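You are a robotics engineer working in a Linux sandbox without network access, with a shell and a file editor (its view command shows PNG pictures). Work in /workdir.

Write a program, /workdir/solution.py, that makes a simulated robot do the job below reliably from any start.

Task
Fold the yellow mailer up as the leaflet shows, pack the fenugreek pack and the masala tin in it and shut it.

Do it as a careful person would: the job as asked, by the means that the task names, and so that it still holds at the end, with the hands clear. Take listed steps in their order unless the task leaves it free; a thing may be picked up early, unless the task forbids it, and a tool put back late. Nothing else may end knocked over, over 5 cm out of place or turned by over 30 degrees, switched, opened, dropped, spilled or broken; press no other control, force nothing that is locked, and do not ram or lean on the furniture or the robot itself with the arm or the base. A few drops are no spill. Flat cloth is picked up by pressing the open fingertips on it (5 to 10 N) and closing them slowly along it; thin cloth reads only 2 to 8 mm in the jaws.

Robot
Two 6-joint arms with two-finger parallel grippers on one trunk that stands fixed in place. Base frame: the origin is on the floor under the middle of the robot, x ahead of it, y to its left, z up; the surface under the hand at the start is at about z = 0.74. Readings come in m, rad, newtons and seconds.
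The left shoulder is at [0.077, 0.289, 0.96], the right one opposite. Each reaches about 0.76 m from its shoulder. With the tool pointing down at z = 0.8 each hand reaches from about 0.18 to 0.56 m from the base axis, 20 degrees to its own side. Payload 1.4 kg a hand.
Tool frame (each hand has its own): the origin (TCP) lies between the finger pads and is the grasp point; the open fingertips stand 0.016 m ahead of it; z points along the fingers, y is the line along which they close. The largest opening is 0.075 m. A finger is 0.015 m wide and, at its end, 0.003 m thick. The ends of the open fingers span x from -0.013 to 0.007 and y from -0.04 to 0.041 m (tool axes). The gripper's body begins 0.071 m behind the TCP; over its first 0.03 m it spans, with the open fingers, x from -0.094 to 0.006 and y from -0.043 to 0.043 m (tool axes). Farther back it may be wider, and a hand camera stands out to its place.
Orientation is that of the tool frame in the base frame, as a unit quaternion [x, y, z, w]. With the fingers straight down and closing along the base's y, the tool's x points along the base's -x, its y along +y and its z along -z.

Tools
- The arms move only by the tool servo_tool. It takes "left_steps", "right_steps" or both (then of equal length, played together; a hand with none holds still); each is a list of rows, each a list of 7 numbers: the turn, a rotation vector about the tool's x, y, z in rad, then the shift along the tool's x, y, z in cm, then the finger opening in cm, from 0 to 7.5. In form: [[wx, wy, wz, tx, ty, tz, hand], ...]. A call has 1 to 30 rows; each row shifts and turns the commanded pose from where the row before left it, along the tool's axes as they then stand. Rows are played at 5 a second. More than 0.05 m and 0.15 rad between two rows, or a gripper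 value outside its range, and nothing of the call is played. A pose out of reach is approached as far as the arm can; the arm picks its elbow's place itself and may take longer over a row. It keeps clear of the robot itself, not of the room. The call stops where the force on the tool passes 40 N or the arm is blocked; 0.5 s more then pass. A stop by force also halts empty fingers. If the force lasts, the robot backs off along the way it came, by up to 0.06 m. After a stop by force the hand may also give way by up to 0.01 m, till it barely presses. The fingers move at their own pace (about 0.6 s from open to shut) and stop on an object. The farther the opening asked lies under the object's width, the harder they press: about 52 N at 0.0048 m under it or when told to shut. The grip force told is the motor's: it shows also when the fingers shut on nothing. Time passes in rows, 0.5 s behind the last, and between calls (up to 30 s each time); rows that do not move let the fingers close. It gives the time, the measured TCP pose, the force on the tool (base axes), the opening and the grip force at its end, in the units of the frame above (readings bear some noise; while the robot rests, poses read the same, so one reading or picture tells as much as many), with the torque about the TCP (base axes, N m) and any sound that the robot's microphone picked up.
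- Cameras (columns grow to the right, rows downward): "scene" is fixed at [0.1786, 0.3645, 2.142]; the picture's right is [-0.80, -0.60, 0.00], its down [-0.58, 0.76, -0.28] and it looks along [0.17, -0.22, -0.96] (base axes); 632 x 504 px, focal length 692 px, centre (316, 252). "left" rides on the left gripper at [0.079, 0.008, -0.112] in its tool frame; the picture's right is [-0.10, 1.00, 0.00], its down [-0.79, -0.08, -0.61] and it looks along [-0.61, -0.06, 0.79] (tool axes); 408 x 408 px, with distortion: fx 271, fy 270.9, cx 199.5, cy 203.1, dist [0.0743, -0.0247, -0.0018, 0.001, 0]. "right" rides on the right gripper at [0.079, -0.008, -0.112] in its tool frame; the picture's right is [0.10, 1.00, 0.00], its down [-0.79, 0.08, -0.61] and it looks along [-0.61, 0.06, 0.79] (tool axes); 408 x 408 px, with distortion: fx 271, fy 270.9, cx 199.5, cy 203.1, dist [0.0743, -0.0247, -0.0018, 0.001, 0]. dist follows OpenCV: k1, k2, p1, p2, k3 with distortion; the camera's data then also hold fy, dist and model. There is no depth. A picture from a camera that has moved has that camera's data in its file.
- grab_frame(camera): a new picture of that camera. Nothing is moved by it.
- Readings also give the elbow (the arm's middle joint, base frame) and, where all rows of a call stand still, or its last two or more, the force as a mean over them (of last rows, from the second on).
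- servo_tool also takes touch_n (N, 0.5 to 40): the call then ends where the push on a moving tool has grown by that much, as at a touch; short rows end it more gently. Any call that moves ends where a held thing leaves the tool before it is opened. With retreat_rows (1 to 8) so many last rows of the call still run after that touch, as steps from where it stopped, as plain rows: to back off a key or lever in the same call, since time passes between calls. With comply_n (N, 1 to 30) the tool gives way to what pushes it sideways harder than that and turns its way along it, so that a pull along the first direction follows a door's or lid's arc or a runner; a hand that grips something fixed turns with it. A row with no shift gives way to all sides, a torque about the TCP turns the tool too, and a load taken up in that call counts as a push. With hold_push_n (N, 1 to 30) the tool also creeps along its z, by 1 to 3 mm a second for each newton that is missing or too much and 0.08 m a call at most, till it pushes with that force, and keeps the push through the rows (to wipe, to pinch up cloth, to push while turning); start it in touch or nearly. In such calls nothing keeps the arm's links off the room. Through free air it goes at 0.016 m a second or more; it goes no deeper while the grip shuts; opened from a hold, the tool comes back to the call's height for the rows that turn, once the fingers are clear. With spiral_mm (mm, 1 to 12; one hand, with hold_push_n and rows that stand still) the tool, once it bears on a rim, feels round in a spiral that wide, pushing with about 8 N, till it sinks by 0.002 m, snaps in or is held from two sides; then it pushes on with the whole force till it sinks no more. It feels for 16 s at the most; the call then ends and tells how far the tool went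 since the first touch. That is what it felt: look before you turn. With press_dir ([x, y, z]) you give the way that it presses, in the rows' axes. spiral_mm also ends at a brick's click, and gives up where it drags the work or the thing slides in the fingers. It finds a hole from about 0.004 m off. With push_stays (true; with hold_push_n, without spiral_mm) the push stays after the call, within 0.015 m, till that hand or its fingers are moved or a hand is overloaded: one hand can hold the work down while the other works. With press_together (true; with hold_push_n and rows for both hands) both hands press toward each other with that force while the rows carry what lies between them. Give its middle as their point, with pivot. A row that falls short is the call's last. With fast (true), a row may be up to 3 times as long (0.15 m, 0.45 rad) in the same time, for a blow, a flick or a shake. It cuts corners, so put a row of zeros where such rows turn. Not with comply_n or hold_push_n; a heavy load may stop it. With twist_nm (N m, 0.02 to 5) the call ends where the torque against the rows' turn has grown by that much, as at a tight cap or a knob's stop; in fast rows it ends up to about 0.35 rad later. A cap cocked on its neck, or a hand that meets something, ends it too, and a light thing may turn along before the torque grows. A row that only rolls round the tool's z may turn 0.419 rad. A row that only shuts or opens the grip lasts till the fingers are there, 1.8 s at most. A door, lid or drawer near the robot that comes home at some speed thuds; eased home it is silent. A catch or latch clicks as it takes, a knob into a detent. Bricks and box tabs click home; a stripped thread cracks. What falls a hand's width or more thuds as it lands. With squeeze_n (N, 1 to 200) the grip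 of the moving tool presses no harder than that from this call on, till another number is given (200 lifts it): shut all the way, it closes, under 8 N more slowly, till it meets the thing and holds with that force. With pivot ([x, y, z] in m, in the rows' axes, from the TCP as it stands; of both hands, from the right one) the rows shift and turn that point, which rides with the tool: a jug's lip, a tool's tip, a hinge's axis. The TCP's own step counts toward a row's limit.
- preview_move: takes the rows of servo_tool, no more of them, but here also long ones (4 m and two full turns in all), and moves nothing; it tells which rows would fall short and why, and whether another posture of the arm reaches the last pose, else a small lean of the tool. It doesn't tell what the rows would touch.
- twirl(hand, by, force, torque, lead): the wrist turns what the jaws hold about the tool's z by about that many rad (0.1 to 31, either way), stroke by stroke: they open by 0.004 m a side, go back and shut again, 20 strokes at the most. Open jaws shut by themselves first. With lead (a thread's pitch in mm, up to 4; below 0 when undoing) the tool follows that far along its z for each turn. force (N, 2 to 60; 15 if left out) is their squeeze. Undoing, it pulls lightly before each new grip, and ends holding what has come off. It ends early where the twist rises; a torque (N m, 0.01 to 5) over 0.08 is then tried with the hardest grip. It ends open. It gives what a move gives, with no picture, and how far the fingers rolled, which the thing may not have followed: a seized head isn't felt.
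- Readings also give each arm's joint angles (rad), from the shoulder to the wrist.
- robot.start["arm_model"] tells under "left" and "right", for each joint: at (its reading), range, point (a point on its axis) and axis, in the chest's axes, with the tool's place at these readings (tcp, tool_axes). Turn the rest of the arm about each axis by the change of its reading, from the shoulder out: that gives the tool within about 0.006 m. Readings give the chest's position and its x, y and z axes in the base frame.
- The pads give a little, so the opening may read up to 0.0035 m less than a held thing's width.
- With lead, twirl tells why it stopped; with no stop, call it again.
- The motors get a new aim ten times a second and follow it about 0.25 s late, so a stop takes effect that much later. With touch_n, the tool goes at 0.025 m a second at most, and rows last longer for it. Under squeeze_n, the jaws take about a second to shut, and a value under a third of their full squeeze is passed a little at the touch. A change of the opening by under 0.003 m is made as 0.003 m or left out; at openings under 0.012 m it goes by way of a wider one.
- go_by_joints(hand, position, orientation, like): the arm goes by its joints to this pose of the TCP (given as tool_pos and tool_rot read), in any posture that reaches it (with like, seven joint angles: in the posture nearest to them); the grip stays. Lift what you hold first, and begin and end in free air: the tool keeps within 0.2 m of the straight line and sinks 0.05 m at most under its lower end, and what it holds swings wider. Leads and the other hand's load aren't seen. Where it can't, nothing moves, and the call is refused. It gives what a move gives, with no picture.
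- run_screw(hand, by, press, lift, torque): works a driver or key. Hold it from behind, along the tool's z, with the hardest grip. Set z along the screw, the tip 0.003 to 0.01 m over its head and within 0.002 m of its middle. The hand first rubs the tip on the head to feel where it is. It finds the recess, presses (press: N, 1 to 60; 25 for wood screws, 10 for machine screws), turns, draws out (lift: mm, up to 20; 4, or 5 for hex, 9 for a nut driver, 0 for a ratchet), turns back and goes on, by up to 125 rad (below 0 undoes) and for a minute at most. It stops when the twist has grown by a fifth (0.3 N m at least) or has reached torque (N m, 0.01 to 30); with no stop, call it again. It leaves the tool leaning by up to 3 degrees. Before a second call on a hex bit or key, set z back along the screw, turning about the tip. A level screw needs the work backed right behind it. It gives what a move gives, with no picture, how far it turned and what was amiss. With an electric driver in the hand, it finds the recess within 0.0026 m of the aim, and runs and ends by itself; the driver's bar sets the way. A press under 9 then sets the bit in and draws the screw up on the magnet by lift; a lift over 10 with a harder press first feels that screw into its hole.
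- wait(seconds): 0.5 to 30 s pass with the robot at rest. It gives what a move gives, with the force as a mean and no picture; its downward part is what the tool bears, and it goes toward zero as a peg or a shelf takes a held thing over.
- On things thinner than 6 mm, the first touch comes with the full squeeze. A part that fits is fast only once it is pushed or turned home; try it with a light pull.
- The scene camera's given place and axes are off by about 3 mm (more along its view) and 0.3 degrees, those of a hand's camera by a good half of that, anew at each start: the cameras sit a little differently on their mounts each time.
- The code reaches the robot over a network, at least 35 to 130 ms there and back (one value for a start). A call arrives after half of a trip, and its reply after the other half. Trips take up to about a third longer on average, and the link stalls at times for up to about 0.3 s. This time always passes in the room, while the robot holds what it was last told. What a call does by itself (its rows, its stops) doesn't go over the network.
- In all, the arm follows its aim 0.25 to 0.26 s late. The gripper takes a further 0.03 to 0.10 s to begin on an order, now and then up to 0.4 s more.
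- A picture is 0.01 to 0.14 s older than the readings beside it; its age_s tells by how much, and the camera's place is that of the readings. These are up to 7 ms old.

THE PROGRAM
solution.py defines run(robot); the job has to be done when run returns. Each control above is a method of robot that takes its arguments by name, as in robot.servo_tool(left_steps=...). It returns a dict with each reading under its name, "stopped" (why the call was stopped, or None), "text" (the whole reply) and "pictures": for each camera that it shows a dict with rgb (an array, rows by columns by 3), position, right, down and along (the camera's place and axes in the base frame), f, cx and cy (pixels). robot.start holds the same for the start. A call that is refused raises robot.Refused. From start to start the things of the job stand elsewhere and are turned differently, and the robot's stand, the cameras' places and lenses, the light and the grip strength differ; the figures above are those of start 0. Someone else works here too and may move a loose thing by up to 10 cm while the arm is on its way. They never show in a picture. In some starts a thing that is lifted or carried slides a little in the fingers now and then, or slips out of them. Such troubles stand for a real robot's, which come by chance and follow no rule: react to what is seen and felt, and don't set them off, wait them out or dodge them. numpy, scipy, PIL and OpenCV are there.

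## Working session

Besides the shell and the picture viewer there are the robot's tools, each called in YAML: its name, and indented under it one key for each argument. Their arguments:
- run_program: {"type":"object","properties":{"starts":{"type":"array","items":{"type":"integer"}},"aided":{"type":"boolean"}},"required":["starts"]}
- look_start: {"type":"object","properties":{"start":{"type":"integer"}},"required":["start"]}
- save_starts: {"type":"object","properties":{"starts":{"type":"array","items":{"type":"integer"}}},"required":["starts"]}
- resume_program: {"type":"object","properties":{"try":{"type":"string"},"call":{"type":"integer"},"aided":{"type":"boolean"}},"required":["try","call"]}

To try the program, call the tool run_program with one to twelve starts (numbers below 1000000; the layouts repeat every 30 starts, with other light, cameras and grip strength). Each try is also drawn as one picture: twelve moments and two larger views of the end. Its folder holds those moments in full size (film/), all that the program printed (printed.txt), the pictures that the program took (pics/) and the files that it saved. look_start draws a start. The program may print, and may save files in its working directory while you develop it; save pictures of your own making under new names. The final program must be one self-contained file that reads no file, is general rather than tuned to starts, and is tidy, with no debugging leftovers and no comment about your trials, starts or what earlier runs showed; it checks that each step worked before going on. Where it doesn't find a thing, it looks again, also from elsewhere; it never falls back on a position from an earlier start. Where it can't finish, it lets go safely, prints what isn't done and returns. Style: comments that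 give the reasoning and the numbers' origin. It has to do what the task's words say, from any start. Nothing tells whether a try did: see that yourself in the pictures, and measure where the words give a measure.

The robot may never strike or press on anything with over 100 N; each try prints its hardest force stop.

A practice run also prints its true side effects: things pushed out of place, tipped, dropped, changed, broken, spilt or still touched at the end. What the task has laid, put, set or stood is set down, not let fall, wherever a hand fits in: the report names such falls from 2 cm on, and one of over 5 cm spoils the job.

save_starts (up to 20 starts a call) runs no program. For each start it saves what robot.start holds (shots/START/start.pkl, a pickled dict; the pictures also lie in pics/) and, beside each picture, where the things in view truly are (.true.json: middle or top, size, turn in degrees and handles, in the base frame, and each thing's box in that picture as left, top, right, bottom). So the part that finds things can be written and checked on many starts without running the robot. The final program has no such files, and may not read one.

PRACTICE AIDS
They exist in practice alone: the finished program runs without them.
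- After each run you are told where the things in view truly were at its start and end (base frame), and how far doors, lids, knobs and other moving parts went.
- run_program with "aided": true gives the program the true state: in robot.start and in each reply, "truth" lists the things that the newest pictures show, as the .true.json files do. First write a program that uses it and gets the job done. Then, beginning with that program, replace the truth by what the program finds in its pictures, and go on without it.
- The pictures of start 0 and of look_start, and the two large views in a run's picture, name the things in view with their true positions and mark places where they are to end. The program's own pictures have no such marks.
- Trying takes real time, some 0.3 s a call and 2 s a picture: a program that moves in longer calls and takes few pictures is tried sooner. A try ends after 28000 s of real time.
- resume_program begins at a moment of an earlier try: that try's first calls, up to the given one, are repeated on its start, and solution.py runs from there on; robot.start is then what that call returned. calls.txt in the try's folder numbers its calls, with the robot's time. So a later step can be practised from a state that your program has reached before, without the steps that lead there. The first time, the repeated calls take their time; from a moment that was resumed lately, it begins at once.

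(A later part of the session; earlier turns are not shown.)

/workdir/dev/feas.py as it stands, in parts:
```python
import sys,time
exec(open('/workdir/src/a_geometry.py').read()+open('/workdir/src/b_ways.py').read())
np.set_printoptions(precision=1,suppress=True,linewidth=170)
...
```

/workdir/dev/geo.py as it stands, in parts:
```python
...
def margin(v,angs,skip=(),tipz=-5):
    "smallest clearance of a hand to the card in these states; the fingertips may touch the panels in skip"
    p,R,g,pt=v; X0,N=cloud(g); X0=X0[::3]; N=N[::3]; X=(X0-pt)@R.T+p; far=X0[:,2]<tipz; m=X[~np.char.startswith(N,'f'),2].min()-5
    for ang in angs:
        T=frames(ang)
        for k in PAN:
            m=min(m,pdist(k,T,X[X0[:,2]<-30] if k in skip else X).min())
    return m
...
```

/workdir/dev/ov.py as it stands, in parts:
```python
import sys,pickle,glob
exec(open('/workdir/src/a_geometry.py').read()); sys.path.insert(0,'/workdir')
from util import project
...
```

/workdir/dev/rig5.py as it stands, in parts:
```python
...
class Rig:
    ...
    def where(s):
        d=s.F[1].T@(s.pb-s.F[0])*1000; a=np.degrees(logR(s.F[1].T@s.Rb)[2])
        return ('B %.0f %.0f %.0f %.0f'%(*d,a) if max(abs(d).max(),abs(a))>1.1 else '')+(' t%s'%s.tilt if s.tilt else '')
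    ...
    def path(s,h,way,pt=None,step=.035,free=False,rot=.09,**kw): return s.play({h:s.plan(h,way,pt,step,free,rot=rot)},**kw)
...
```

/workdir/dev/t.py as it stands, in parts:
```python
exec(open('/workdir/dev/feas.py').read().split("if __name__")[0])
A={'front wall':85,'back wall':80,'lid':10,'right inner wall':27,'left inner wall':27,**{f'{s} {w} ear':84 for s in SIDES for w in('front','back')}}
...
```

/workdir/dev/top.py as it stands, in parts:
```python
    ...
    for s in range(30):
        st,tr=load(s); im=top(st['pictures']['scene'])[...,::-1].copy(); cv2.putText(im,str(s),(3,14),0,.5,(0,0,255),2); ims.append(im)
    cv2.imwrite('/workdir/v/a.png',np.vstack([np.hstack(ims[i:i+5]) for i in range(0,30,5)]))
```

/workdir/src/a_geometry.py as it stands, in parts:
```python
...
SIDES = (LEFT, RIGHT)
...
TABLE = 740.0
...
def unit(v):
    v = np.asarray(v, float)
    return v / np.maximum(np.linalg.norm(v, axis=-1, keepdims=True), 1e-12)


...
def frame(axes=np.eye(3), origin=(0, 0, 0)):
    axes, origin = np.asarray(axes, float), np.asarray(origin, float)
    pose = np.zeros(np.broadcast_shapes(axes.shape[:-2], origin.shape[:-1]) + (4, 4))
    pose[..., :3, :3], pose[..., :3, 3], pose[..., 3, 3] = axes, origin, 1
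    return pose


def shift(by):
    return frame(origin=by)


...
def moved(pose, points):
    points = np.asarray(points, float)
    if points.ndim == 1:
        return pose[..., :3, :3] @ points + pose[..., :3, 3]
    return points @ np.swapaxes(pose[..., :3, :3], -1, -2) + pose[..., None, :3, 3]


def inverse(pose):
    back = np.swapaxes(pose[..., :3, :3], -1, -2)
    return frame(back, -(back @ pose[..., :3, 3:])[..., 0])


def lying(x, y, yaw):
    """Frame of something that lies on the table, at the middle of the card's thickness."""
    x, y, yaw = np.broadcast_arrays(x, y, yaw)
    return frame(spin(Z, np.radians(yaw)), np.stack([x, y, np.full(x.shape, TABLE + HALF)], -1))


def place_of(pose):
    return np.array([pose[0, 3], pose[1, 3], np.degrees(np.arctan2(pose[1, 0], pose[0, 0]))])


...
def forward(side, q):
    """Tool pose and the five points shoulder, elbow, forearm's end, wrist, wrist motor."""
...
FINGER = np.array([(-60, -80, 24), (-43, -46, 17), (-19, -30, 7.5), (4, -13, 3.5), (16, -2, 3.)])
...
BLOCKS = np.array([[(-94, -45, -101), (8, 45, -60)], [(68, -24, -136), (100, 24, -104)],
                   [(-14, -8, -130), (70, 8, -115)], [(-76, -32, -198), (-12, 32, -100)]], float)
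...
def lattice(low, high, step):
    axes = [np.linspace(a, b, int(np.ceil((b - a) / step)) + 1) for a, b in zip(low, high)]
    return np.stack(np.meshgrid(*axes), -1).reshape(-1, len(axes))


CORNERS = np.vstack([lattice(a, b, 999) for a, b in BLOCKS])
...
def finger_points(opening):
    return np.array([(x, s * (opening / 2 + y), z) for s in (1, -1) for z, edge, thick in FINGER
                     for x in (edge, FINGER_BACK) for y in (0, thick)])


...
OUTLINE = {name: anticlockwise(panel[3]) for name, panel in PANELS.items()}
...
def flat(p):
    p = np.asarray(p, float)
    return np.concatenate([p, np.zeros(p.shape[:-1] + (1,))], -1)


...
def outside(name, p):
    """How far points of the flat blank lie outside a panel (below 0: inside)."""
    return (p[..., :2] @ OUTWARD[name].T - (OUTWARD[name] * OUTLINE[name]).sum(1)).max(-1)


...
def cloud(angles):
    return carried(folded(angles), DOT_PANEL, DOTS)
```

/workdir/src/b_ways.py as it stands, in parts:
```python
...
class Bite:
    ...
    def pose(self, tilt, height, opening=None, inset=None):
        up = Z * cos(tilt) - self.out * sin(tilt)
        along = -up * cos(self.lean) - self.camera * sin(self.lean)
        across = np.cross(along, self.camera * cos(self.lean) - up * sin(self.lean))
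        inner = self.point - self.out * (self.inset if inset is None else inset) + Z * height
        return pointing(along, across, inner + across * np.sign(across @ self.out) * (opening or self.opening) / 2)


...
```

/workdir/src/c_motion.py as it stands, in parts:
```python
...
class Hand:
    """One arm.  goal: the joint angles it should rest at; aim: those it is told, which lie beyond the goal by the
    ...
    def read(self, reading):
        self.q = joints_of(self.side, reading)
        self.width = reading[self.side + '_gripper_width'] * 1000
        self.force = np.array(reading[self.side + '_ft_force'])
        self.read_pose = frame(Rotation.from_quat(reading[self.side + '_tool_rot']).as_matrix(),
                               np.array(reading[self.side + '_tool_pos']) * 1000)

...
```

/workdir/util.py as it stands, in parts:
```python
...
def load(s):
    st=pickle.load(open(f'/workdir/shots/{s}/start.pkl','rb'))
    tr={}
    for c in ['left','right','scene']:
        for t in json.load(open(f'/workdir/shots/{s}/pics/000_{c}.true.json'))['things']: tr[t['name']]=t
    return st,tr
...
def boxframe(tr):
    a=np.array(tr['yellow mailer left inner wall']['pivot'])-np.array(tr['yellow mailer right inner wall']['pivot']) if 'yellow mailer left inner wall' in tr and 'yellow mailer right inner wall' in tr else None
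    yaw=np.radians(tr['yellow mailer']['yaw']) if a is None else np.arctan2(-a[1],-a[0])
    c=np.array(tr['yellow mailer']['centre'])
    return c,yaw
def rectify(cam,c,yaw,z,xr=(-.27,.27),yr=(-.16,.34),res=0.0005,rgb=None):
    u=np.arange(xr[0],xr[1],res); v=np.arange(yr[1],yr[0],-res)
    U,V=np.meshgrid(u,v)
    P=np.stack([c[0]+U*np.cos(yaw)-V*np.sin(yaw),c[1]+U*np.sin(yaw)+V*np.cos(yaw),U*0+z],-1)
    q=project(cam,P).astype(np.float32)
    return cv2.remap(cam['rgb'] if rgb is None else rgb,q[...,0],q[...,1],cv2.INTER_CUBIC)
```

```bash
cd /workdir; cat > src/d_sight.py <<'E'
# ---------------------------------------------------------------- pictures
def project(picture, local):
    """Pixels of points given in the camera's axes."""
    x, y = np.moveaxis(local[..., :2] / np.maximum(local[..., 2:], 1e-3), -1, 0)
    if picture.get('dist') is not None:
        k1, k2, p1, p2, k3 = picture['dist']
        r2 = np.minimum(x * x + y * y, 1.6)
        gain = 1 + k1 * r2 + k2 * r2 ** 2 + k3 * r2 ** 3
        x, y = x * gain + 2 * p1 * x * y + p2 * (r2 + 2 * x * x), y * gain + p1 * (r2 + 2 * y * y) + 2 * p2 * x * y
    return np.stack([picture['f'] * x + picture['cx'], picture.get('fy', picture['f']) * y + picture['cy']], -1)


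def sample(image, pixels):
    pixels = np.asarray(pixels, np.float32).reshape(-1, pixels.shape[-2], 2)
    return cv2.remap(image, pixels, None, cv2.INTER_LINEAR)


def disc(radius):
    return cv2.getStructuringElement(cv2.MORPH_ELLIPSE, (2 * radius + 1,) * 2)


def camera_pose(picture):
    axes = Rotation.from_matrix(np.array([picture[key] for key in ('right', 'down', 'along')]).T).as_matrix()
    return frame(axes, np.array(picture['position']) * 1000)


def hand_parts(opening):
    """Convex pieces of the hand, each as its corners."""
    sections = finger_points(opening).reshape(2, len(FINGER), 4, 3)
    return [finger[i:i + 2].reshape(-1, 3) for finger in sections for i in range(len(FINGER) - 1)] \
        + list(CORNERS.reshape(len(BLOCKS), 8, 3))


class View:
    """A picture with its camera's pose; seen is 1 where neither arm is in the way."""

    def __init__(self, picture, hands, rider=None):
        self.picture, self.pose, self.rider = picture, camera_pose(picture), rider
        if rider:
            self.pose = rider.pose() @ shift(rider.seat) @ inverse(rider.read_pose) @ self.pose
        self.colour = cv2.GaussianBlur(picture['rgb'].astype(np.float32), (0, 0), 0.6)
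        red, green, blue = np.moveaxis(self.colour, -1, 0)
        self.yellow = np.clip((np.minimum(red, green * 1.25) - blue) / (np.maximum(red, green) * 0.6 + 90), 0, 1)
        hidden = np.zeros(red.shape, np.uint8)
        for hand in hands:
            parts = [moved(hand.pose(), part) for part in hand_parts(hand.width)]
            if hand is rider:
                parts = parts[:-len(BLOCKS) + 1]
                hidden[300:] = 1
            else:
                joints = forward(hand.side, hand.q)[1]
                ball = unit(lattice(-np.ones(3), np.ones(3), 0.7)) * 55
                parts += [np.vstack([a + ball, b + ball]) for a, b in zip(joints, joints[1:])]
            for part in parts:
                local = moved(inverse(self.pose), part)
                local = local[local[:, 2] > 15]
                if len(local):
                    cv2.fillConvexPoly(hidden, cv2.convexHull(project(picture, local).round().astype(np.int32)), 1)
        self.seen = 1 - cv2.dilate(hidden, disc(7 if rider else 4)).astype(np.float32)

    def pixels(self, points):
        return project(self.picture, moved(inverse(self.pose), points))


# ---------------------------------------------------------------- the table
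CELL, FIRST_CELL = 4, np.array([100, -700])
CELLS = np.stack(np.meshgrid(np.arange(100, 900, CELL), np.arange(-700, 800, CELL), indexing='ij'), -1)


def from_above(view, image, height=0):
    return sample(image, view.pixels(flat(CELLS) + (TABLE + height) * Z))


def cell_of(points):
    index = np.round((points[..., :2] - FIRST_CELL) / CELL).astype(int)
    return tuple(np.moveaxis(np.clip(index, 0, np.array(CELLS.shape[:2]) - 1), -1, 0))


def footprint(box, shape=CELLS.shape[:2], first=FIRST_CELL):
    mask = np.zeros(shape, np.uint8)
    for outline in OUTLINE.values():
        corners = (moved(box, flat(outline))[:, 1::-1] - first[::-1]) / CELL
        cv2.fillConvexPoly(mask, np.round(corners * 16).astype(np.int32), 1, shift=4)
    return mask


def find_blank(view):
    """Place of the flat blank, and how well it matches: yellow within its outline and none just outside."""
    yellow = (from_above(view, view.yellow) - 0.3).clip(-0.2, 0.2) * from_above(view, view.seen)
    half, best = 85, (-1, None)
    yellow = np.pad(yellow, half)
    for yaw in range(-180, 180, 4):
        inner = footprint(lying(0, 0, yaw), (2 * half + 1,) * 2, np.full(2, -half * CELL))
        pattern = 3 * inner.astype(np.float32) - 2 * cv2.dilate(inner, disc(4))
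        _, score, _, (j, i) = cv2.minMaxLoc(cv2.matchTemplate(yellow, pattern / abs(pattern).sum() / 0.2, cv2.TM_CCORR))
        best = max(best, (score, (*CELLS[i, j], yaw)))
    return best


class Ground:
    """Where the table ends in front, where it is free, and how high the things on it may stand."""

    def __init__(self, view, box):
        blank = cv2.dilate(footprint(box), disc(3)) > 0
        known = from_above(view, view.seen) > 0.99
        colour = cv2.GaussianBlur(np.log(from_above(view, view.colour) + 10), (0, 0), 1)
        table = np.median(colour[known & ~blank & (cv2.dilate(blank.astype(np.uint8), disc(6)) > 0)], axis=0)
        tint = colour - table
        steep = np.hypot(*np.gradient(colour.mean(-1)))
        # The bare table changes slowly in brightness, under soft shadows, and hardly at all in tint.
        plain = known & (steep < 0.022) & (np.ptp(tint, axis=-1) < 0.17) & (tint.mean(-1) > -0.6)
        labels = cv2.connectedComponents(cv2.morphologyEx((plain | blank).astype(np.uint8), cv2.MORPH_OPEN, disc(2)), connectivity=4)[1]
        free = labels == labels[cell_of(box[:3, 3])]
        first = free.argmax(0)
        columns = np.flatnonzero(free.any(0) & known[np.maximum(first - 4, 0), range(len(first))] & ~blank[first, range(len(first))])
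        self.edge = np.percentile(CELLS[first[columns], 0, 0], 30) - 10 if len(columns) > 20 else box[0, 3] - 110
        front = CELLS[..., 0] < self.edge + 25
        self.margin = cv2.distanceTransform((free | front).astype(np.uint8), cv2.DIST_L2, 3) * CELL
        things = cv2.morphologyEx((known & ~free & ~front).astype(np.uint8), cv2.MORPH_OPEN, disc(3))
        _, labels, stats, _ = cv2.connectedComponentsWithStats(things)
        # The board with what lies on it stands 27 mm high, cloths and the leaflet's lower part up to 120 mm.
        green = cv2.erode((known & (tint[..., 1] - np.maximum(tint[..., 0], tint[..., 2]) > 0.12)).astype(np.uint8), disc(1)) > 0
        low = np.isin(labels, labels[green]) & (stats[labels, cv2.CC_STAT_AREA] * CELL ** 2 < 60000)
        self.height = cv2.dilate(things * np.where(low, 28, 120).astype(np.uint8), disc(3))

    def above(self, points):
        """How far points lie above the things on the table."""
        height = self.height[cell_of(points)]
        return np.where(height > 0, points[..., 2] - TABLE - height, 99)

    def bears(self, box, angles):
        """Whether the box can lie there: its floor on the table and all of it clear of other things."""
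        points = moved(box, cloud(angles)[::3])
        corners = moved(box, flat(OUTLINE['floor']))
        return (corners[..., 0].min(-1) > self.edge - 10) & (self.margin[cell_of(points)].min(-1) > 8)
E
cat > /tmp/g1.py <<'E'
import sys,time; sys.path[:0]=['/workdir/dev','/workdir']
from util import load
exec(''.join(open('/workdir/src/'+f).read() for f in('a_geometry.py','b_ways.py','c_motion.py','d_sight.py')))
ims=[]
for s in range(30):
    st,tr=load(s); t=time.time(); v=View(st['pictures']['scene'],[Hand(h,st) for h in SIDES]); sc,p=find_blank(v); m=tr['yellow mailer']
    g=Ground(v,lying(*p)); print(s,'%.2f'%sc,(np.array(p)-(m['centre'][0]*1000,m['centre'][1]*1000,m['yaw'])).round(),g.edge,end=' | ')
    im=from_above(v,v.colour).astype(np.uint8)[...,::-1].copy(); im[g.margin==0]=im[g.margin==0]*.5; im[g.height==28,1]=200; im[g.height==120,2]=200; im[int((g.edge-100)/4)]=(255,0,0)
    im=cv2.resize(im[::-1,::-1],None,fx=.8,fy=.8,interpolation=cv2.INTER_AREA); cv2.putText(im,str(s),(3,14),0,.5,(0,255,255),2); ims.append(im)
print(time.time()-t)
cv2.imwrite('/workdir/v/a.png',np.vstack([np.hstack(ims[i:i+5]) for i in range(0,30,5)]))
E
python3 /tmp/g1.py
```

```text
0 0.64 [ 2. -2. -1.] 242.0 | 1 0.75 [-7.  7.  0.] 186.0 | 2 0.83 [13. -6. -1.] 146.0 | 3 0.71 [ 0. -1.  0.] 242.0 | 4 0.91 [11.  5.  1.] 302.0 | 5 0.78 [3. 2. 0.] 246.0 | 6 0.91 [ 5.  8. -1.] 246.0 | 7 0.70 [ 2. -7. -1.] 246.0 | 8 0.64 [-1.  2. -1.] 246.0 | 9 0.77 [ 3.  3. -1.] 158.0 | 10 0.91 [6. 5. 1.] 298.0 | 11 0.56 [-7.  8. -2.] 186.0 | 12 0.90 [-6.  5. -1.] 286.0 | 13 0.63 [-1. -5. -1.] 166.0 | 14 0.88 [ 4. -5. -1.] 246.0 | 15 0.68 [ 2. -5.  1.] 246.0 | 16 0.46 [ 8. -4.  1.] 198.0 | 17 0.92 [ 2. -1. -1.] 298.0 | 18 0.62 [ 9. -7.  1.] 246.0 | 19 0.63 [-6.  1.  0.] 370.79999999999995 | 20 0.81 [-5.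  3.  1.] 186.0 | 21 0.74 [-4.  7. -1.] 286.0 | 22 0.61 [12.  9. -2.] 202.0 | 23 0.61 [  6. -11.   2.] 242.0 | 24 0.60 [ 0. -4. -1.] 246.0 | 25 0.91 [3. 2. 1.] 194.0 | 26 0.75 [ 3. -8.  1.] 158.0 | 27 0.82 [ 3. -5.  2.] 194.0 | 28 0.93 [ 6.  2. -1.] 246.0 | 29 0.78 [ 1. -7.  0.] 194.0 | 0.3696622848510742
```

View /workdir/v/a.png

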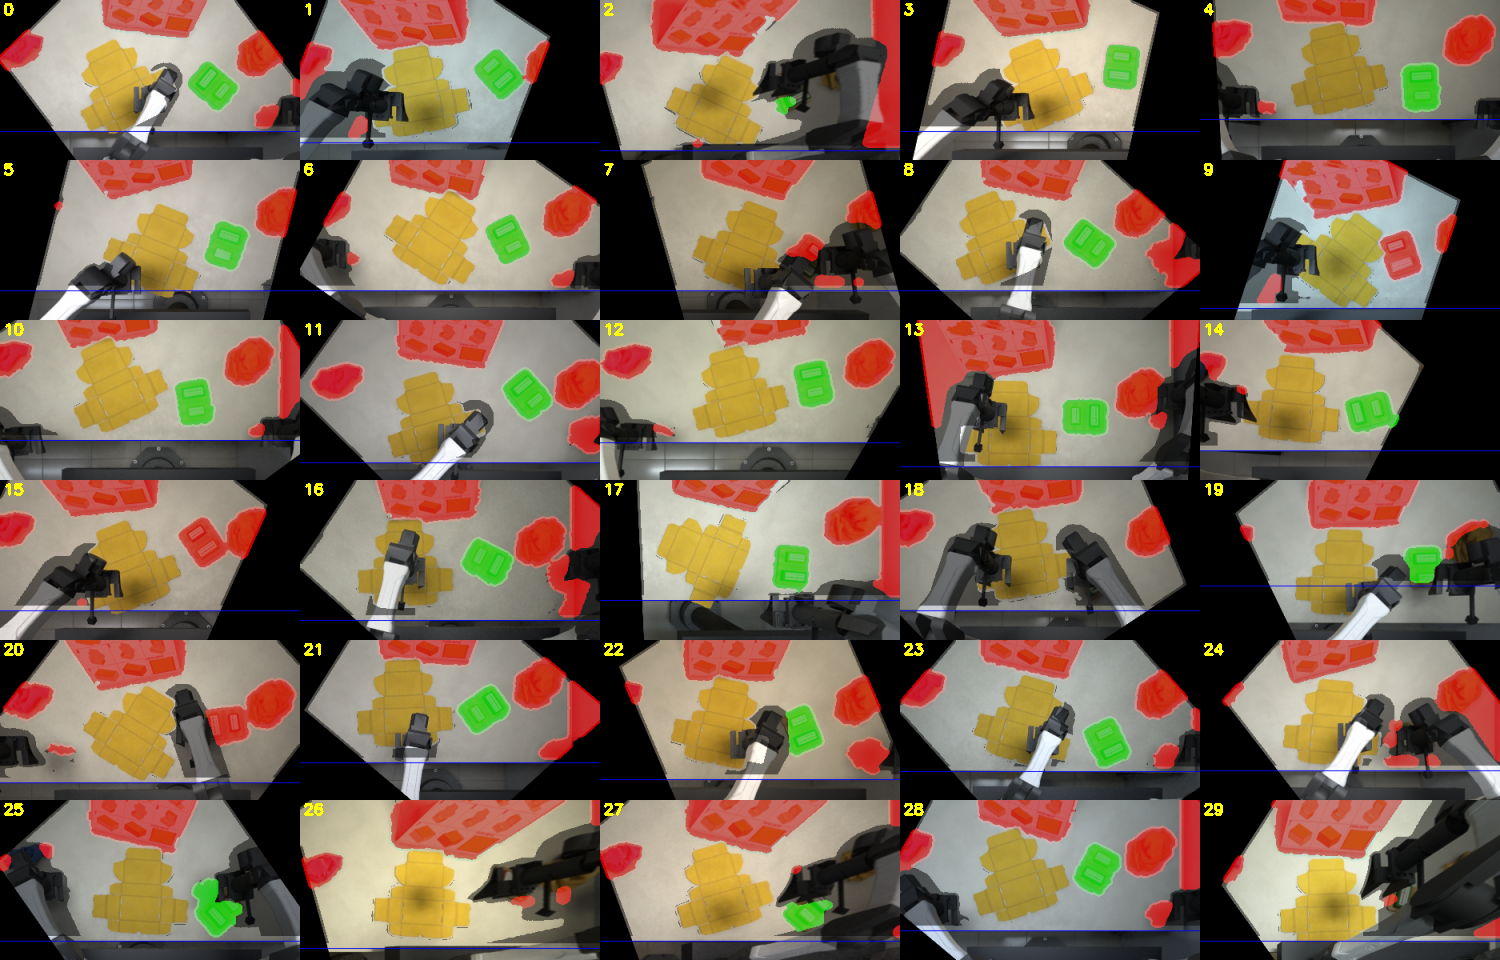

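```bash
cd /workdir; cat > /tmp/g2.py <<'E'
import sys,time; sys.path[:0]=['/workdir/dev','/workdir']
from util import *
ims=[]
for s in(0,1,3,4,5,6,9,10,12,13,15,17,21,23,27,28):
    st,tr=load(s); a,b=tr['fenugreek pack'],tr['masala tin']; c=(np.array(a['centre'])+b['centre'])/2
    im=rectify(st['pictures']['scene'],c,np.radians(a['yaw']),.767,(-.1,.1),(-.11,.11),.0012)[...,::-1]; ims.append(im[:183,:166])
A=np.vstack([np.hstack(ims[i:i+8]) for i in(0,8)])
w=[load(s)[0]['pictures']['right']['rgb'][:300,:,::-1] for s in(18,24,7)]
B=np.hstack(w); B=np.pad(B,((0,0),(0,A.shape[1]-B.shape[1]),(0,0)))
cv2.imwrite('/workdir/v/a.png',np.vstack([A,B]))
E
python3 /tmp/g2.py
```

```text
(no output)
```

View /workdir/v/a.png

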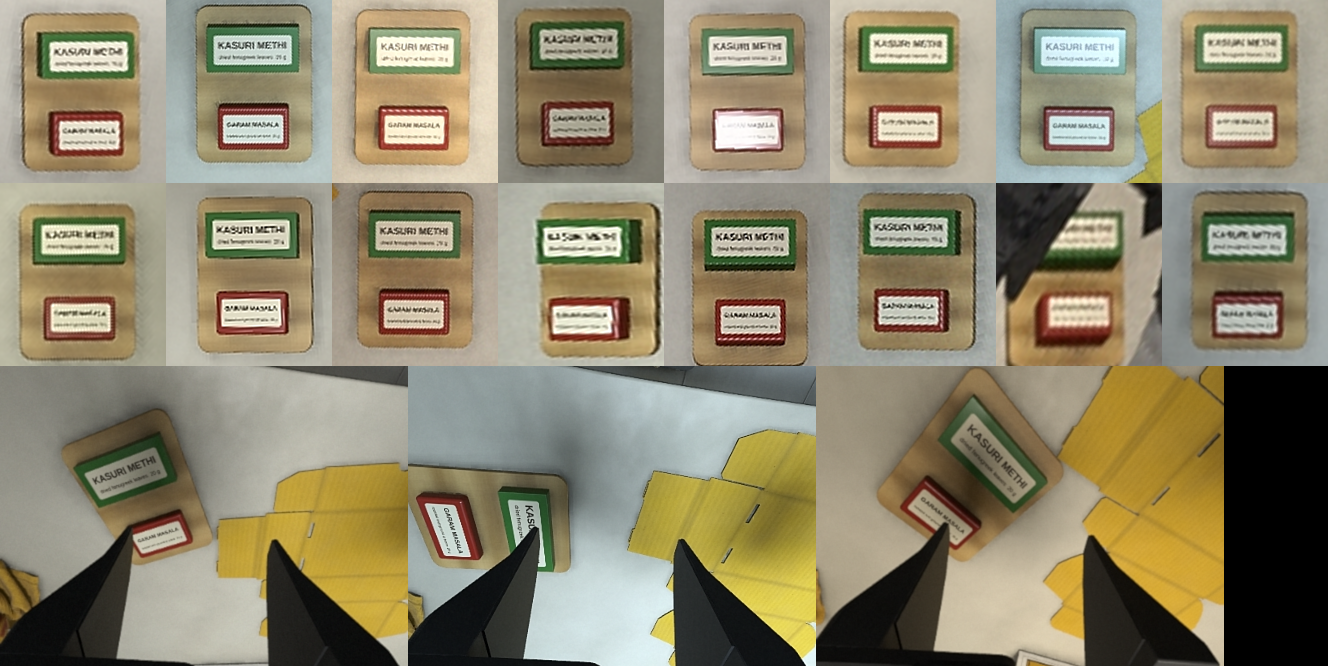

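```bash
cd /workdir; python3 - <<'E'
p='src/d_sight.py'; s=open(p).read()
i=s.index('def footprint'); 
s=s[:i]+'''def footprint(outlines, place, shape=CELLS.shape[:2], first=FIRST_CELL):
    mask = np.zeros(shape, np.uint8)
    for outline in outlines:
        corners = (moved(lying(*place), flat(outline))[:, 1::-1] - first[::-1]) / CELL
        cv2.fillConvexPoly(mask, np.round(corners * 16).astype(np.int32), 1, shift=4)
    return mask


def best_match(image, outlines, holes, yaws):
    """(score, place) of the shape that is most like 1 in an image from above, with -1 in its holes and around it."""
    half, best = int(np.linalg.norm(np.vstack(outlines), axis=1).max() / CELL) + 5, (-1, None)
    image = np.pad(image, half)
    for yaw in yaws:
        whole, hole = (footprint(shapes, (0, 0, yaw), (2 * half + 1,) * 2, np.full(2, -half * CELL)).astype(np.float32)
                       for shapes in (outlines, holes))
        inner = whole - hole
        around = cv2.dilate(whole, disc(3)) - inner
        pattern = (inner / inner.sum() - around / around.sum()) / 2
        _, score, _, (j, i) = cv2.minMaxLoc(cv2.matchTemplate(image, pattern, cv2.TM_CCORR))
        best = max(best, (score, (*CELLS[i, j], yaw)))
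    return best[0], np.array(best[1], float)


def find_blank(view):
    yellow = from_above(view, (view.yellow * 5 - 1.5).clip(-1, 1) * view.seen)
    return best_match(yellow, list(OUTLINE.values()), [], range(-180, 180, 4))


def rectangle(length, width):
    return np.array([(-1, -1), (1, -1), (1, 1), (-1, 1)]) * (length, width) / 2


PACK, TIN = 'fenugreek pack', 'masala tin'
# Length, width and height; the white label's length and width; weights of log red, green and blue that pick out the colour.
ITEMS = {PACK: ((110, 54, 18), (92, 37), (-1, 1, 0)), TIN: ((85, 52, 18), (68, 34), (1, -2, 1))}
BOARD = 9


def hue(view, name):
    """1 where a picture has an item's colour, -1 where it has not."""
    shade = np.log(view.colour + 10)
    light = (view.colour.min(-1) > 70) & (view.yellow < 0.2)
    grey = np.median(shade[light], axis=0) if light.any() else 0
    return ((shade - grey) @ np.float32(ITEMS[name][2]) * 6 - 1).clip(-1, 1)


def find_item(view, name, foot=BOARD):
    size, label, _ = ITEMS[name]
    image = from_above(view, hue(view, name) * view.seen, foot + size[2])
    return best_match(image, [rectangle(*size[:2])], [rectangle(*label)], range(-90, 90, 6))


class Ground:
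    """Where the table ends in front, where it is free, and how high the things on it may stand."""

    def __init__(self, view, box, items):
        blank = cv2.dilate(footprint(OUTLINE.values(), place_of(box)), disc(3))
        known = from_above(view, view.seen) > 0.99
        colour = cv2.GaussianBlur(np.log(from_above(view, view.colour) + 10), (0, 0), 1)
        tint = colour - np.median(colour[known & (cv2.dilate(blank, disc(6)) > blank)], axis=0)
        # The bare table changes only slowly in brightness, under soft shadows, and hardly at all in tint.
        busy = (np.hypot(*np.gradient(colour.mean(-1))) > 0.04) | (np.ptp(tint, axis=-1) > 0.25)
        plain = cv2.morphologyEx((known & ~busy) | blank, cv2.MORPH_OPEN, disc(3))
        labels = cv2.connectedComponents(plain, connectivity=4)[1]
        free = labels == labels[cell_of(box[:3, 3])]
        bright = free & (tint.mean(-1) > -0.4)
        first = bright.argmax(0)
        columns = np.flatnonzero(bright.any(0) & known[np.maximum(first - 5, 0), range(len(first))])
        self.edge = min(np.percentile(np.r_[CELLS[first[columns], 0, 0], box[0, 3]], 30) - 8, box[0, 3] - 90)
        front = CELLS[..., 0] < self.edge + 25
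        self.margin = cv2.distanceTransform((free | front).astype(np.uint8), cv2.DIST_L2, 3) * CELL
        things = cv2.morphologyEx((known & busy & ~free & ~front).astype(np.uint8), cv2.MORPH_CLOSE, disc(5))
        # The board with what lies on it stands 27 mm high, cloths and the leaflet's lower part up to 120 mm.
        low = np.min([np.linalg.norm(CELLS - place[:2], axis=-1) for place in items], 0) < 115
        self.height = cv2.dilate(cv2.morphologyEx(things, cv2.MORPH_OPEN, disc(3)) * np.where(low, 28, 120).astype(np.uint8), disc(2))

    def above(self, points):
        """How far points lie above the things on the table."""
        height = self.height[cell_of(points)]
        return np.where(height > 0, points[..., 2] - TABLE - height, 99)

    def bears(self, box, angles):
        """Whether the box can lie there: its floor on the table and all of it clear of other things."""
        points = moved(box, cloud(angles)[::3])
        corners = moved(box, flat(OUTLINE['floor']))
        return (corners[..., 0].min(-1) > self.edge - 10) & (self.margin[cell_of(points)].min(-1) > 8)
'''
open(p,'w').write(s)
E
sed -i 's/g=Ground(v,lying(\*p)); print(s,.*$/it=[find_item(v,n) for n in ITEMS]; g=Ground(v,lying(*p),[i[1] for i in it]); print(s,"%.2f"%sc,g.edge,*["%.2f %d"%(i[0],np.linalg.norm(i[1][:2]-np.array(tr[n]["centre"][:2])*1000)) for i,n in zip(it,ITEMS)],end=" | ")/' /tmp/g1.py; python3 /tmp/g1.py
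```

```text
0 0.61 244.0 0.62 6 0.65 6 | 1 0.71 184.0 0.66 5 0.73 7 | 2 0.73 150.79999999999998 0.20 954 0.14 684 | 3 0.64 244.0 0.36 3 0.64 4 | 4 0.84 304.0 0.58 10 0.64 10 | 5 0.75 244.0 0.44 2 0.48 1 | 6 0.84 248.0 0.57 8 0.57 11 | 7 0.61 248.0 0.12 294 0.37 7 | 8 0.60 244.0 0.62 4 0.65 2 | 9 0.74 160.0 0.29 2 0.70 3 | 10 0.82 300.0 0.45 7 0.53 7 | 11 0.53 188.0 0.59 5 0.64 9 | 12 0.82 288.0 0.50 8 0.50 7 | 13 0.61 164.0 0.55 3 0.64 5 | 14 0.84 244.0 0.58 4 0.67 5 | 15 0.62 244.0 0.57 2 0.68 3 | 16 0.52 200.0 0.60 5 0.59 6 | 17 0.88 300.0 0.54 5 0.53 10 | 18 0.55 248.0 0.18 915 0.15 521 | 19 0.61 258.0 0.57 7 0.47 9 | 20 0.69 188.0 0.39 8 0.63 6 | 21 0.73 288.0 0.64 8 0.76 9 | 22 0.49 204.0 0.63 8 0.54 9 | 23 0.60 244.0 0.64 6 0.66 7 | 24 0.57 244.0 0.15 210 0.15 207 | 25 0.86 192.0 0.63 6 0.30 4 | 26 0.54 160.0 0.23 975 0.14 613 | 27 0.67 196.0 0.25 981 0.33 4 | 28 0.91 248.0 0.57 5 0.54 2 | 29 0.72 196.0 0.14 73 0.13 153 | 0.5444924831390381
```

View /workdir/v/a.png

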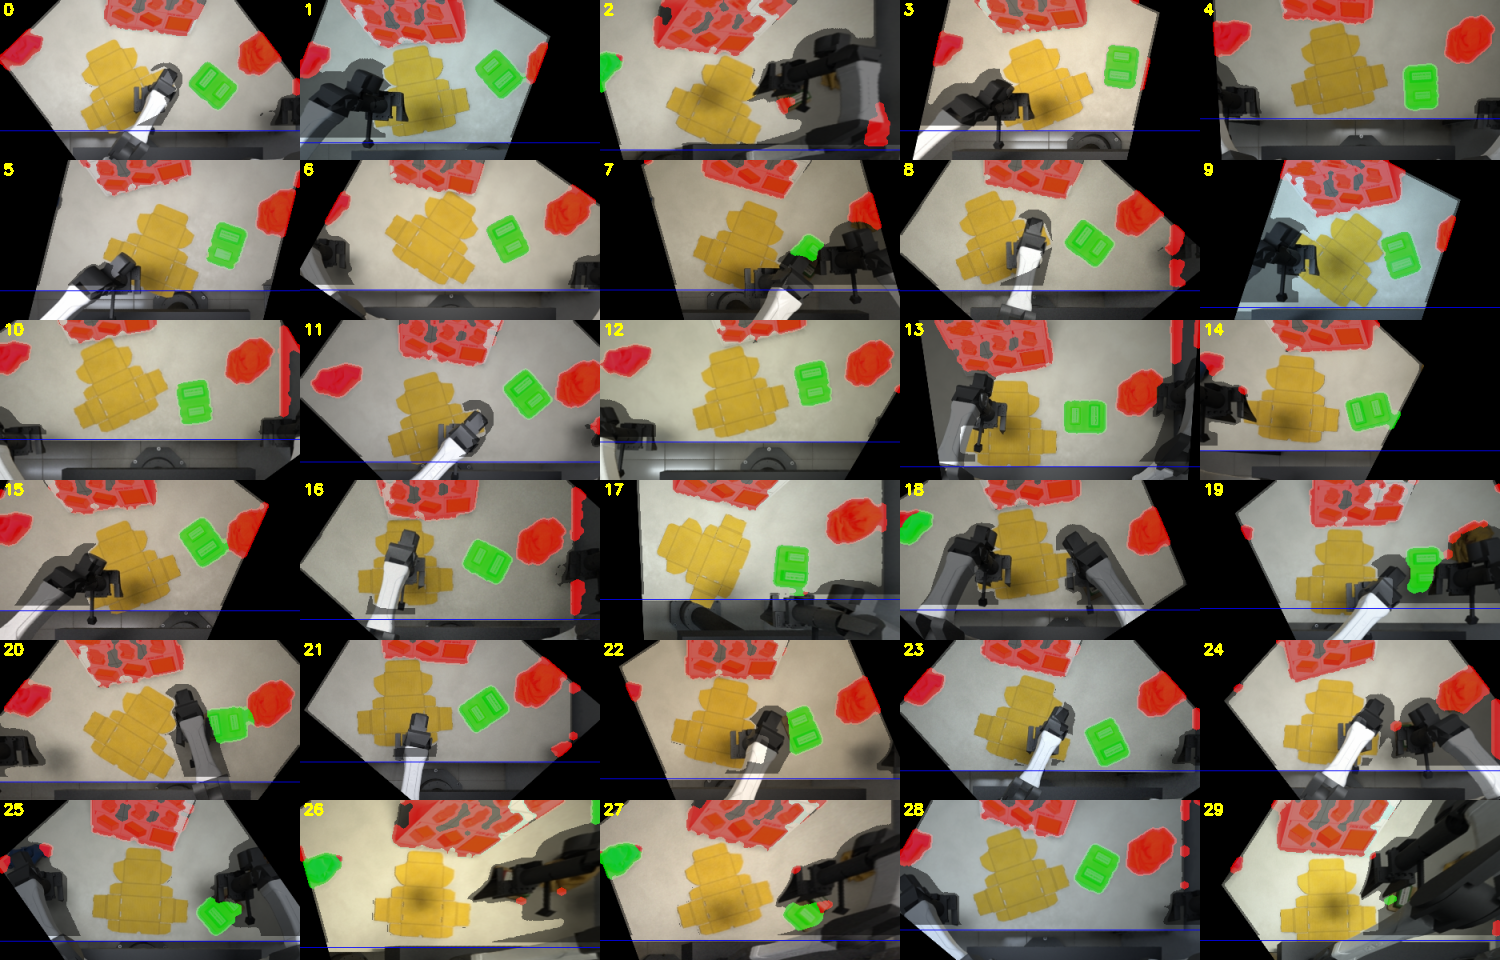

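```bash
cd /workdir; for r in 048 051 052; do echo == $r; sed -n '/^def main/,$p' runs/${r}_start19/solution.py | head -20; done; tail -30 runs/052_start19/out.txt; cat runs/055_start19/out.txt | head -40
```

```text
== 048
def main(robot):
    g=Rig(robot,(47,58)); h=L; g.fix()
    H=Hinge('FW',(-45,-61.5),(0,-1),(-1,0),63,24)
    bite(g,h,H,25,38); a0=36 if g.dry else g.ang['FW']; H.pitch=38
    pinch(g,h,H,a0,-20)
    def rest():
        twist(g,h,H,(120,100,80),2,quiet=True); g.mv(h,[(H.P(42,80),H.R(-10),5)],hold=3); g.mv(h,[(H.P(42,80),H.R(-10),0)],hold=4,quiet=True)
    twist(g,h,H,(80,90,100)); twist(g,h,H,(110,120,130,135)); rest()
    twist(g,h,H,(90,100,110,120,130,135)); g.wait(30); rest(); letgo(g,h,H,80); g.wait(20)
== 051
def main(g):
    g.load(49,138); n='left wing'
    g.push(n,{BACK:100},[((-118,198),(-108,198))],FLOOR_SPOTS,1,('lid',),55,{BACK:22}); expect(g,back_wall=45)
    g.push(n,{BACK:140},[((-112,198),)],FLOOR_SPOTS+WALL_SPOTS,30,('lid',)); expect(g,back_wall=80)
    for side in SIDES:
        for w,v in(('front',-92),('back',92)):
            n=f'{side} {w} ear'; g.push(n,{n:140},[((SIGN[side]*142,v),)],FLOOR_SPOTS,10); expect(g,**{n:78})
== 052
def main(g):
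    g.load(49,138); n='left wing'; g.loud=False
    for i in range(3):
        if g.angles.get(n,0)>20: break
        g.bite(n,(199,),54,(n,),g.angles.get(n,0)); expect(g,left_wing=15+12*i)
    g.push(n,{BACK:100},[((-128,198),(-108,198))],FLOOR_SPOTS,1,('lid',),55); expect(g,back_wall=45)
    g.push(n,{BACK:140},[((-112,198),)],FLOOR_SPOTS+WALL_SPOTS,30,('lid',)); expect(g,back_wall=80)
    for side in SIDES:
        for w,v in(('front',-92),('back',92)):
            n=f'{side} {w} ear'; g.push(n,{n:140},[((SIGN[side]*142,v),)],FLOOR_SPOTS,10); expect(g,**{n:78})
drag [391.  66. -87.] [315. 120. -82.]
141 look l [-1.3  0.5  1.7  0.9 -8.2 -1.9] sd3.5 85/109
142 l 38 -68 42 F 1 -1 2 w45 FW=79 RIW=27 LIW=27
146 == t=369 [322. 118. -83.] B(3 7 -1)
plan 1.80 left room 43 [-110 199 14 h-94 l20,-12]
148 look l [0.4 0.5 0.2 1.8 8.  1.9] sd2.2 53/68
154 l -115 194 7 F -2 -3 18 w64 B(-2 0 1) LLW=13
155 l -107 195 21 F -3 -4 16 w46 B(-2 0 1) LLW=4
158 == t=395 [322. 117. -83.] 
plan 1.78 left room 43 [-110 199 14 h-94 l20,-12]
160 look l [ 0.3  0.2  0.1  1.9 -0.6  0.4] sd2.1 57/72
166 l -116 196 6 F -1 -2 17 w59 B(-2 0 1) LLW=16
167 l -110 197 22 F -3 -2 15 w50 B(-2 0 1) LLW=48
168 l -118 199 34 F -2 1 4 w74 B(-2 0 1) LLW=20
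170 == t=419 [321. 118. -83.] 
plan 1.77 left room 43 [-107 199 14 h-94 l20,-12]
172 look l [-0.   0.1  0.   0.4 -0.9 -1.3] sd1.4 60/75
177 settle [[2,-2,-1],[0,2,3],[1,2,2],[1,2,1],[0,0,0]]
181 l -113 195 5 F -1 -3 16 w58 B(-3 0 1) LLW=33
182 l -107 196 20 F -3 -3 15 w47 B(-2 0 1) LLW=65
183 l -115 198 33 F -3 -2 4 w75 LLW=30
185 == t=446 [320. 118. -83.] 
plan 0.75 left room 22 [80 -30 2 h0 l-0,-10] [-139 198 3 h-106 l-44,-10]
187 look r [-0.7 -0.  -0.8  2.5 -2.9 -1.6] sd1.1 50/86
188 r 79 -33 6 F -0 -1 4 w8 FW=72
191 look l [-0.5 -0.2 -1.5 -2.2 -1.6  1.3] sd1.5 149/168
197 == t=471 [318. 119. -84.] 
TROUBLE the card leaves no room for the hand
drag [320. 118. -83.] [360.   0. -70.]
187 look l [-0.6  0.4 -0.2 -1.6 -4.7 -2.2] sd2.7 110/140
188 l 58 -69 39 F 0 -1 1 w44 FW=78 RIW=27 LIW=27 LLW=30
189 l 58 -68 38 F 0 -0 1 w3 B(2 3 -1)
190 l 196 -27 43 F -6 -2 0 w3 B(125 32 13)
191 l 60 -68 44 F -6 -1 0 w40 B(4 6 0)
192 l 60 -68 44 F -6 -1 0 w40 B(4 6 0)
193 l 63 -77 79 F 1 0 -1 w40 B(4 6 0)
194 == t=461 [367.  -2. -70.] B(4 6 0)
plan 1.06 left room 11 [40 -30 2 h0 l-0,-10] [-123 180 13 h-99 l-34,15]
197 look r [-0.4 -0.5 -0.2  2.7 -3.1 -2.3] sd2.4 45/66
198 r 38 -33 2 F -1 1 2 w0 
199 r 39 -36 0 F -1 -0 21 w0 
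201 look l [ 0.1  0.2 -0.2 -3.1  5.1  2.5] sd0.8 135/153
202 l -125 180 14 F -3 -0 3 w43 
203 l -112 179 29 F -2 1 0 w2 LLW=53
204 l -118 170 53 F 2 5 -2 w2 BW=12 LLW=45 L=7
205 l -123 151 76 F 3 4 -4 w2 BW=29 LLW=34
206 l -127 128 96 F 2 5 -4 w2 BW=48 LLW=21
207 l -127 101 109 F 2 5 -2 w2 BW=67 LLW=8
208 l -126 69 115 F 3 4 -4 w2 BW=85 LLW=-5
209 !! ['the right forearm leant on something, up to 10 N']
209 l -129 49 116 F 1 10 -2 w4 B(-3 -4 3) BW=89 LLW=-11 L=14
210 !! ['the right forearm leant on something, up to 9 N']
211 !! ['the right forearm leant on something, up to 8 N']
211 l -129 52 116 F -5 -2 4 w2 B(-3 -4 3) BW=92 L=7
212 l -130 81 112 F -3 -1 -1 w2 B(-2 -3 2) BW=78 LLW=-2 L=3
213 l -129 108 104 F 1 -3 -1 w2 B(-2 -2 2) BW=63 LLW=11 L=0
214 l -127 120 99 F -3 -2 1 w2 B(-2 -2 1) BW=55 LLW=18
215 l -124 121 101 F -1 -3 1 w40 B(-2 -2 1) BW=51 LLW=9
216 l -124 121 101 F -1 -2 1 w40 B(-2 -2 1)
217 l -165 120 124 F 1 1 -1 w40 B(-2 -2 1) BW=44 LLW=6
218 r 38 -35 19 F 0 -0 -1 w0 B(-2 -2 1)
219 == t=534 [365.  -1. -69.] B(-2 -2 1)
221 == t=545 [365.  -1. -69.] 
plan -0.38 left room 1 [152 0 1 h180 l15,5] [-76 171 71 h-80 l-42,20]
224 look r [-0.4 -1.  -0.8 -0.4  6.8  0.8] sd0.7 83/126
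225 r 152 -2 4 F 1 0 2 w0 
226 r 154 -3 2 F -2 1 19 w0 
228 look l [ 0.2 -0.1 -0.8 -1.5  3.4 -0. ] sd0.4 93/125
```

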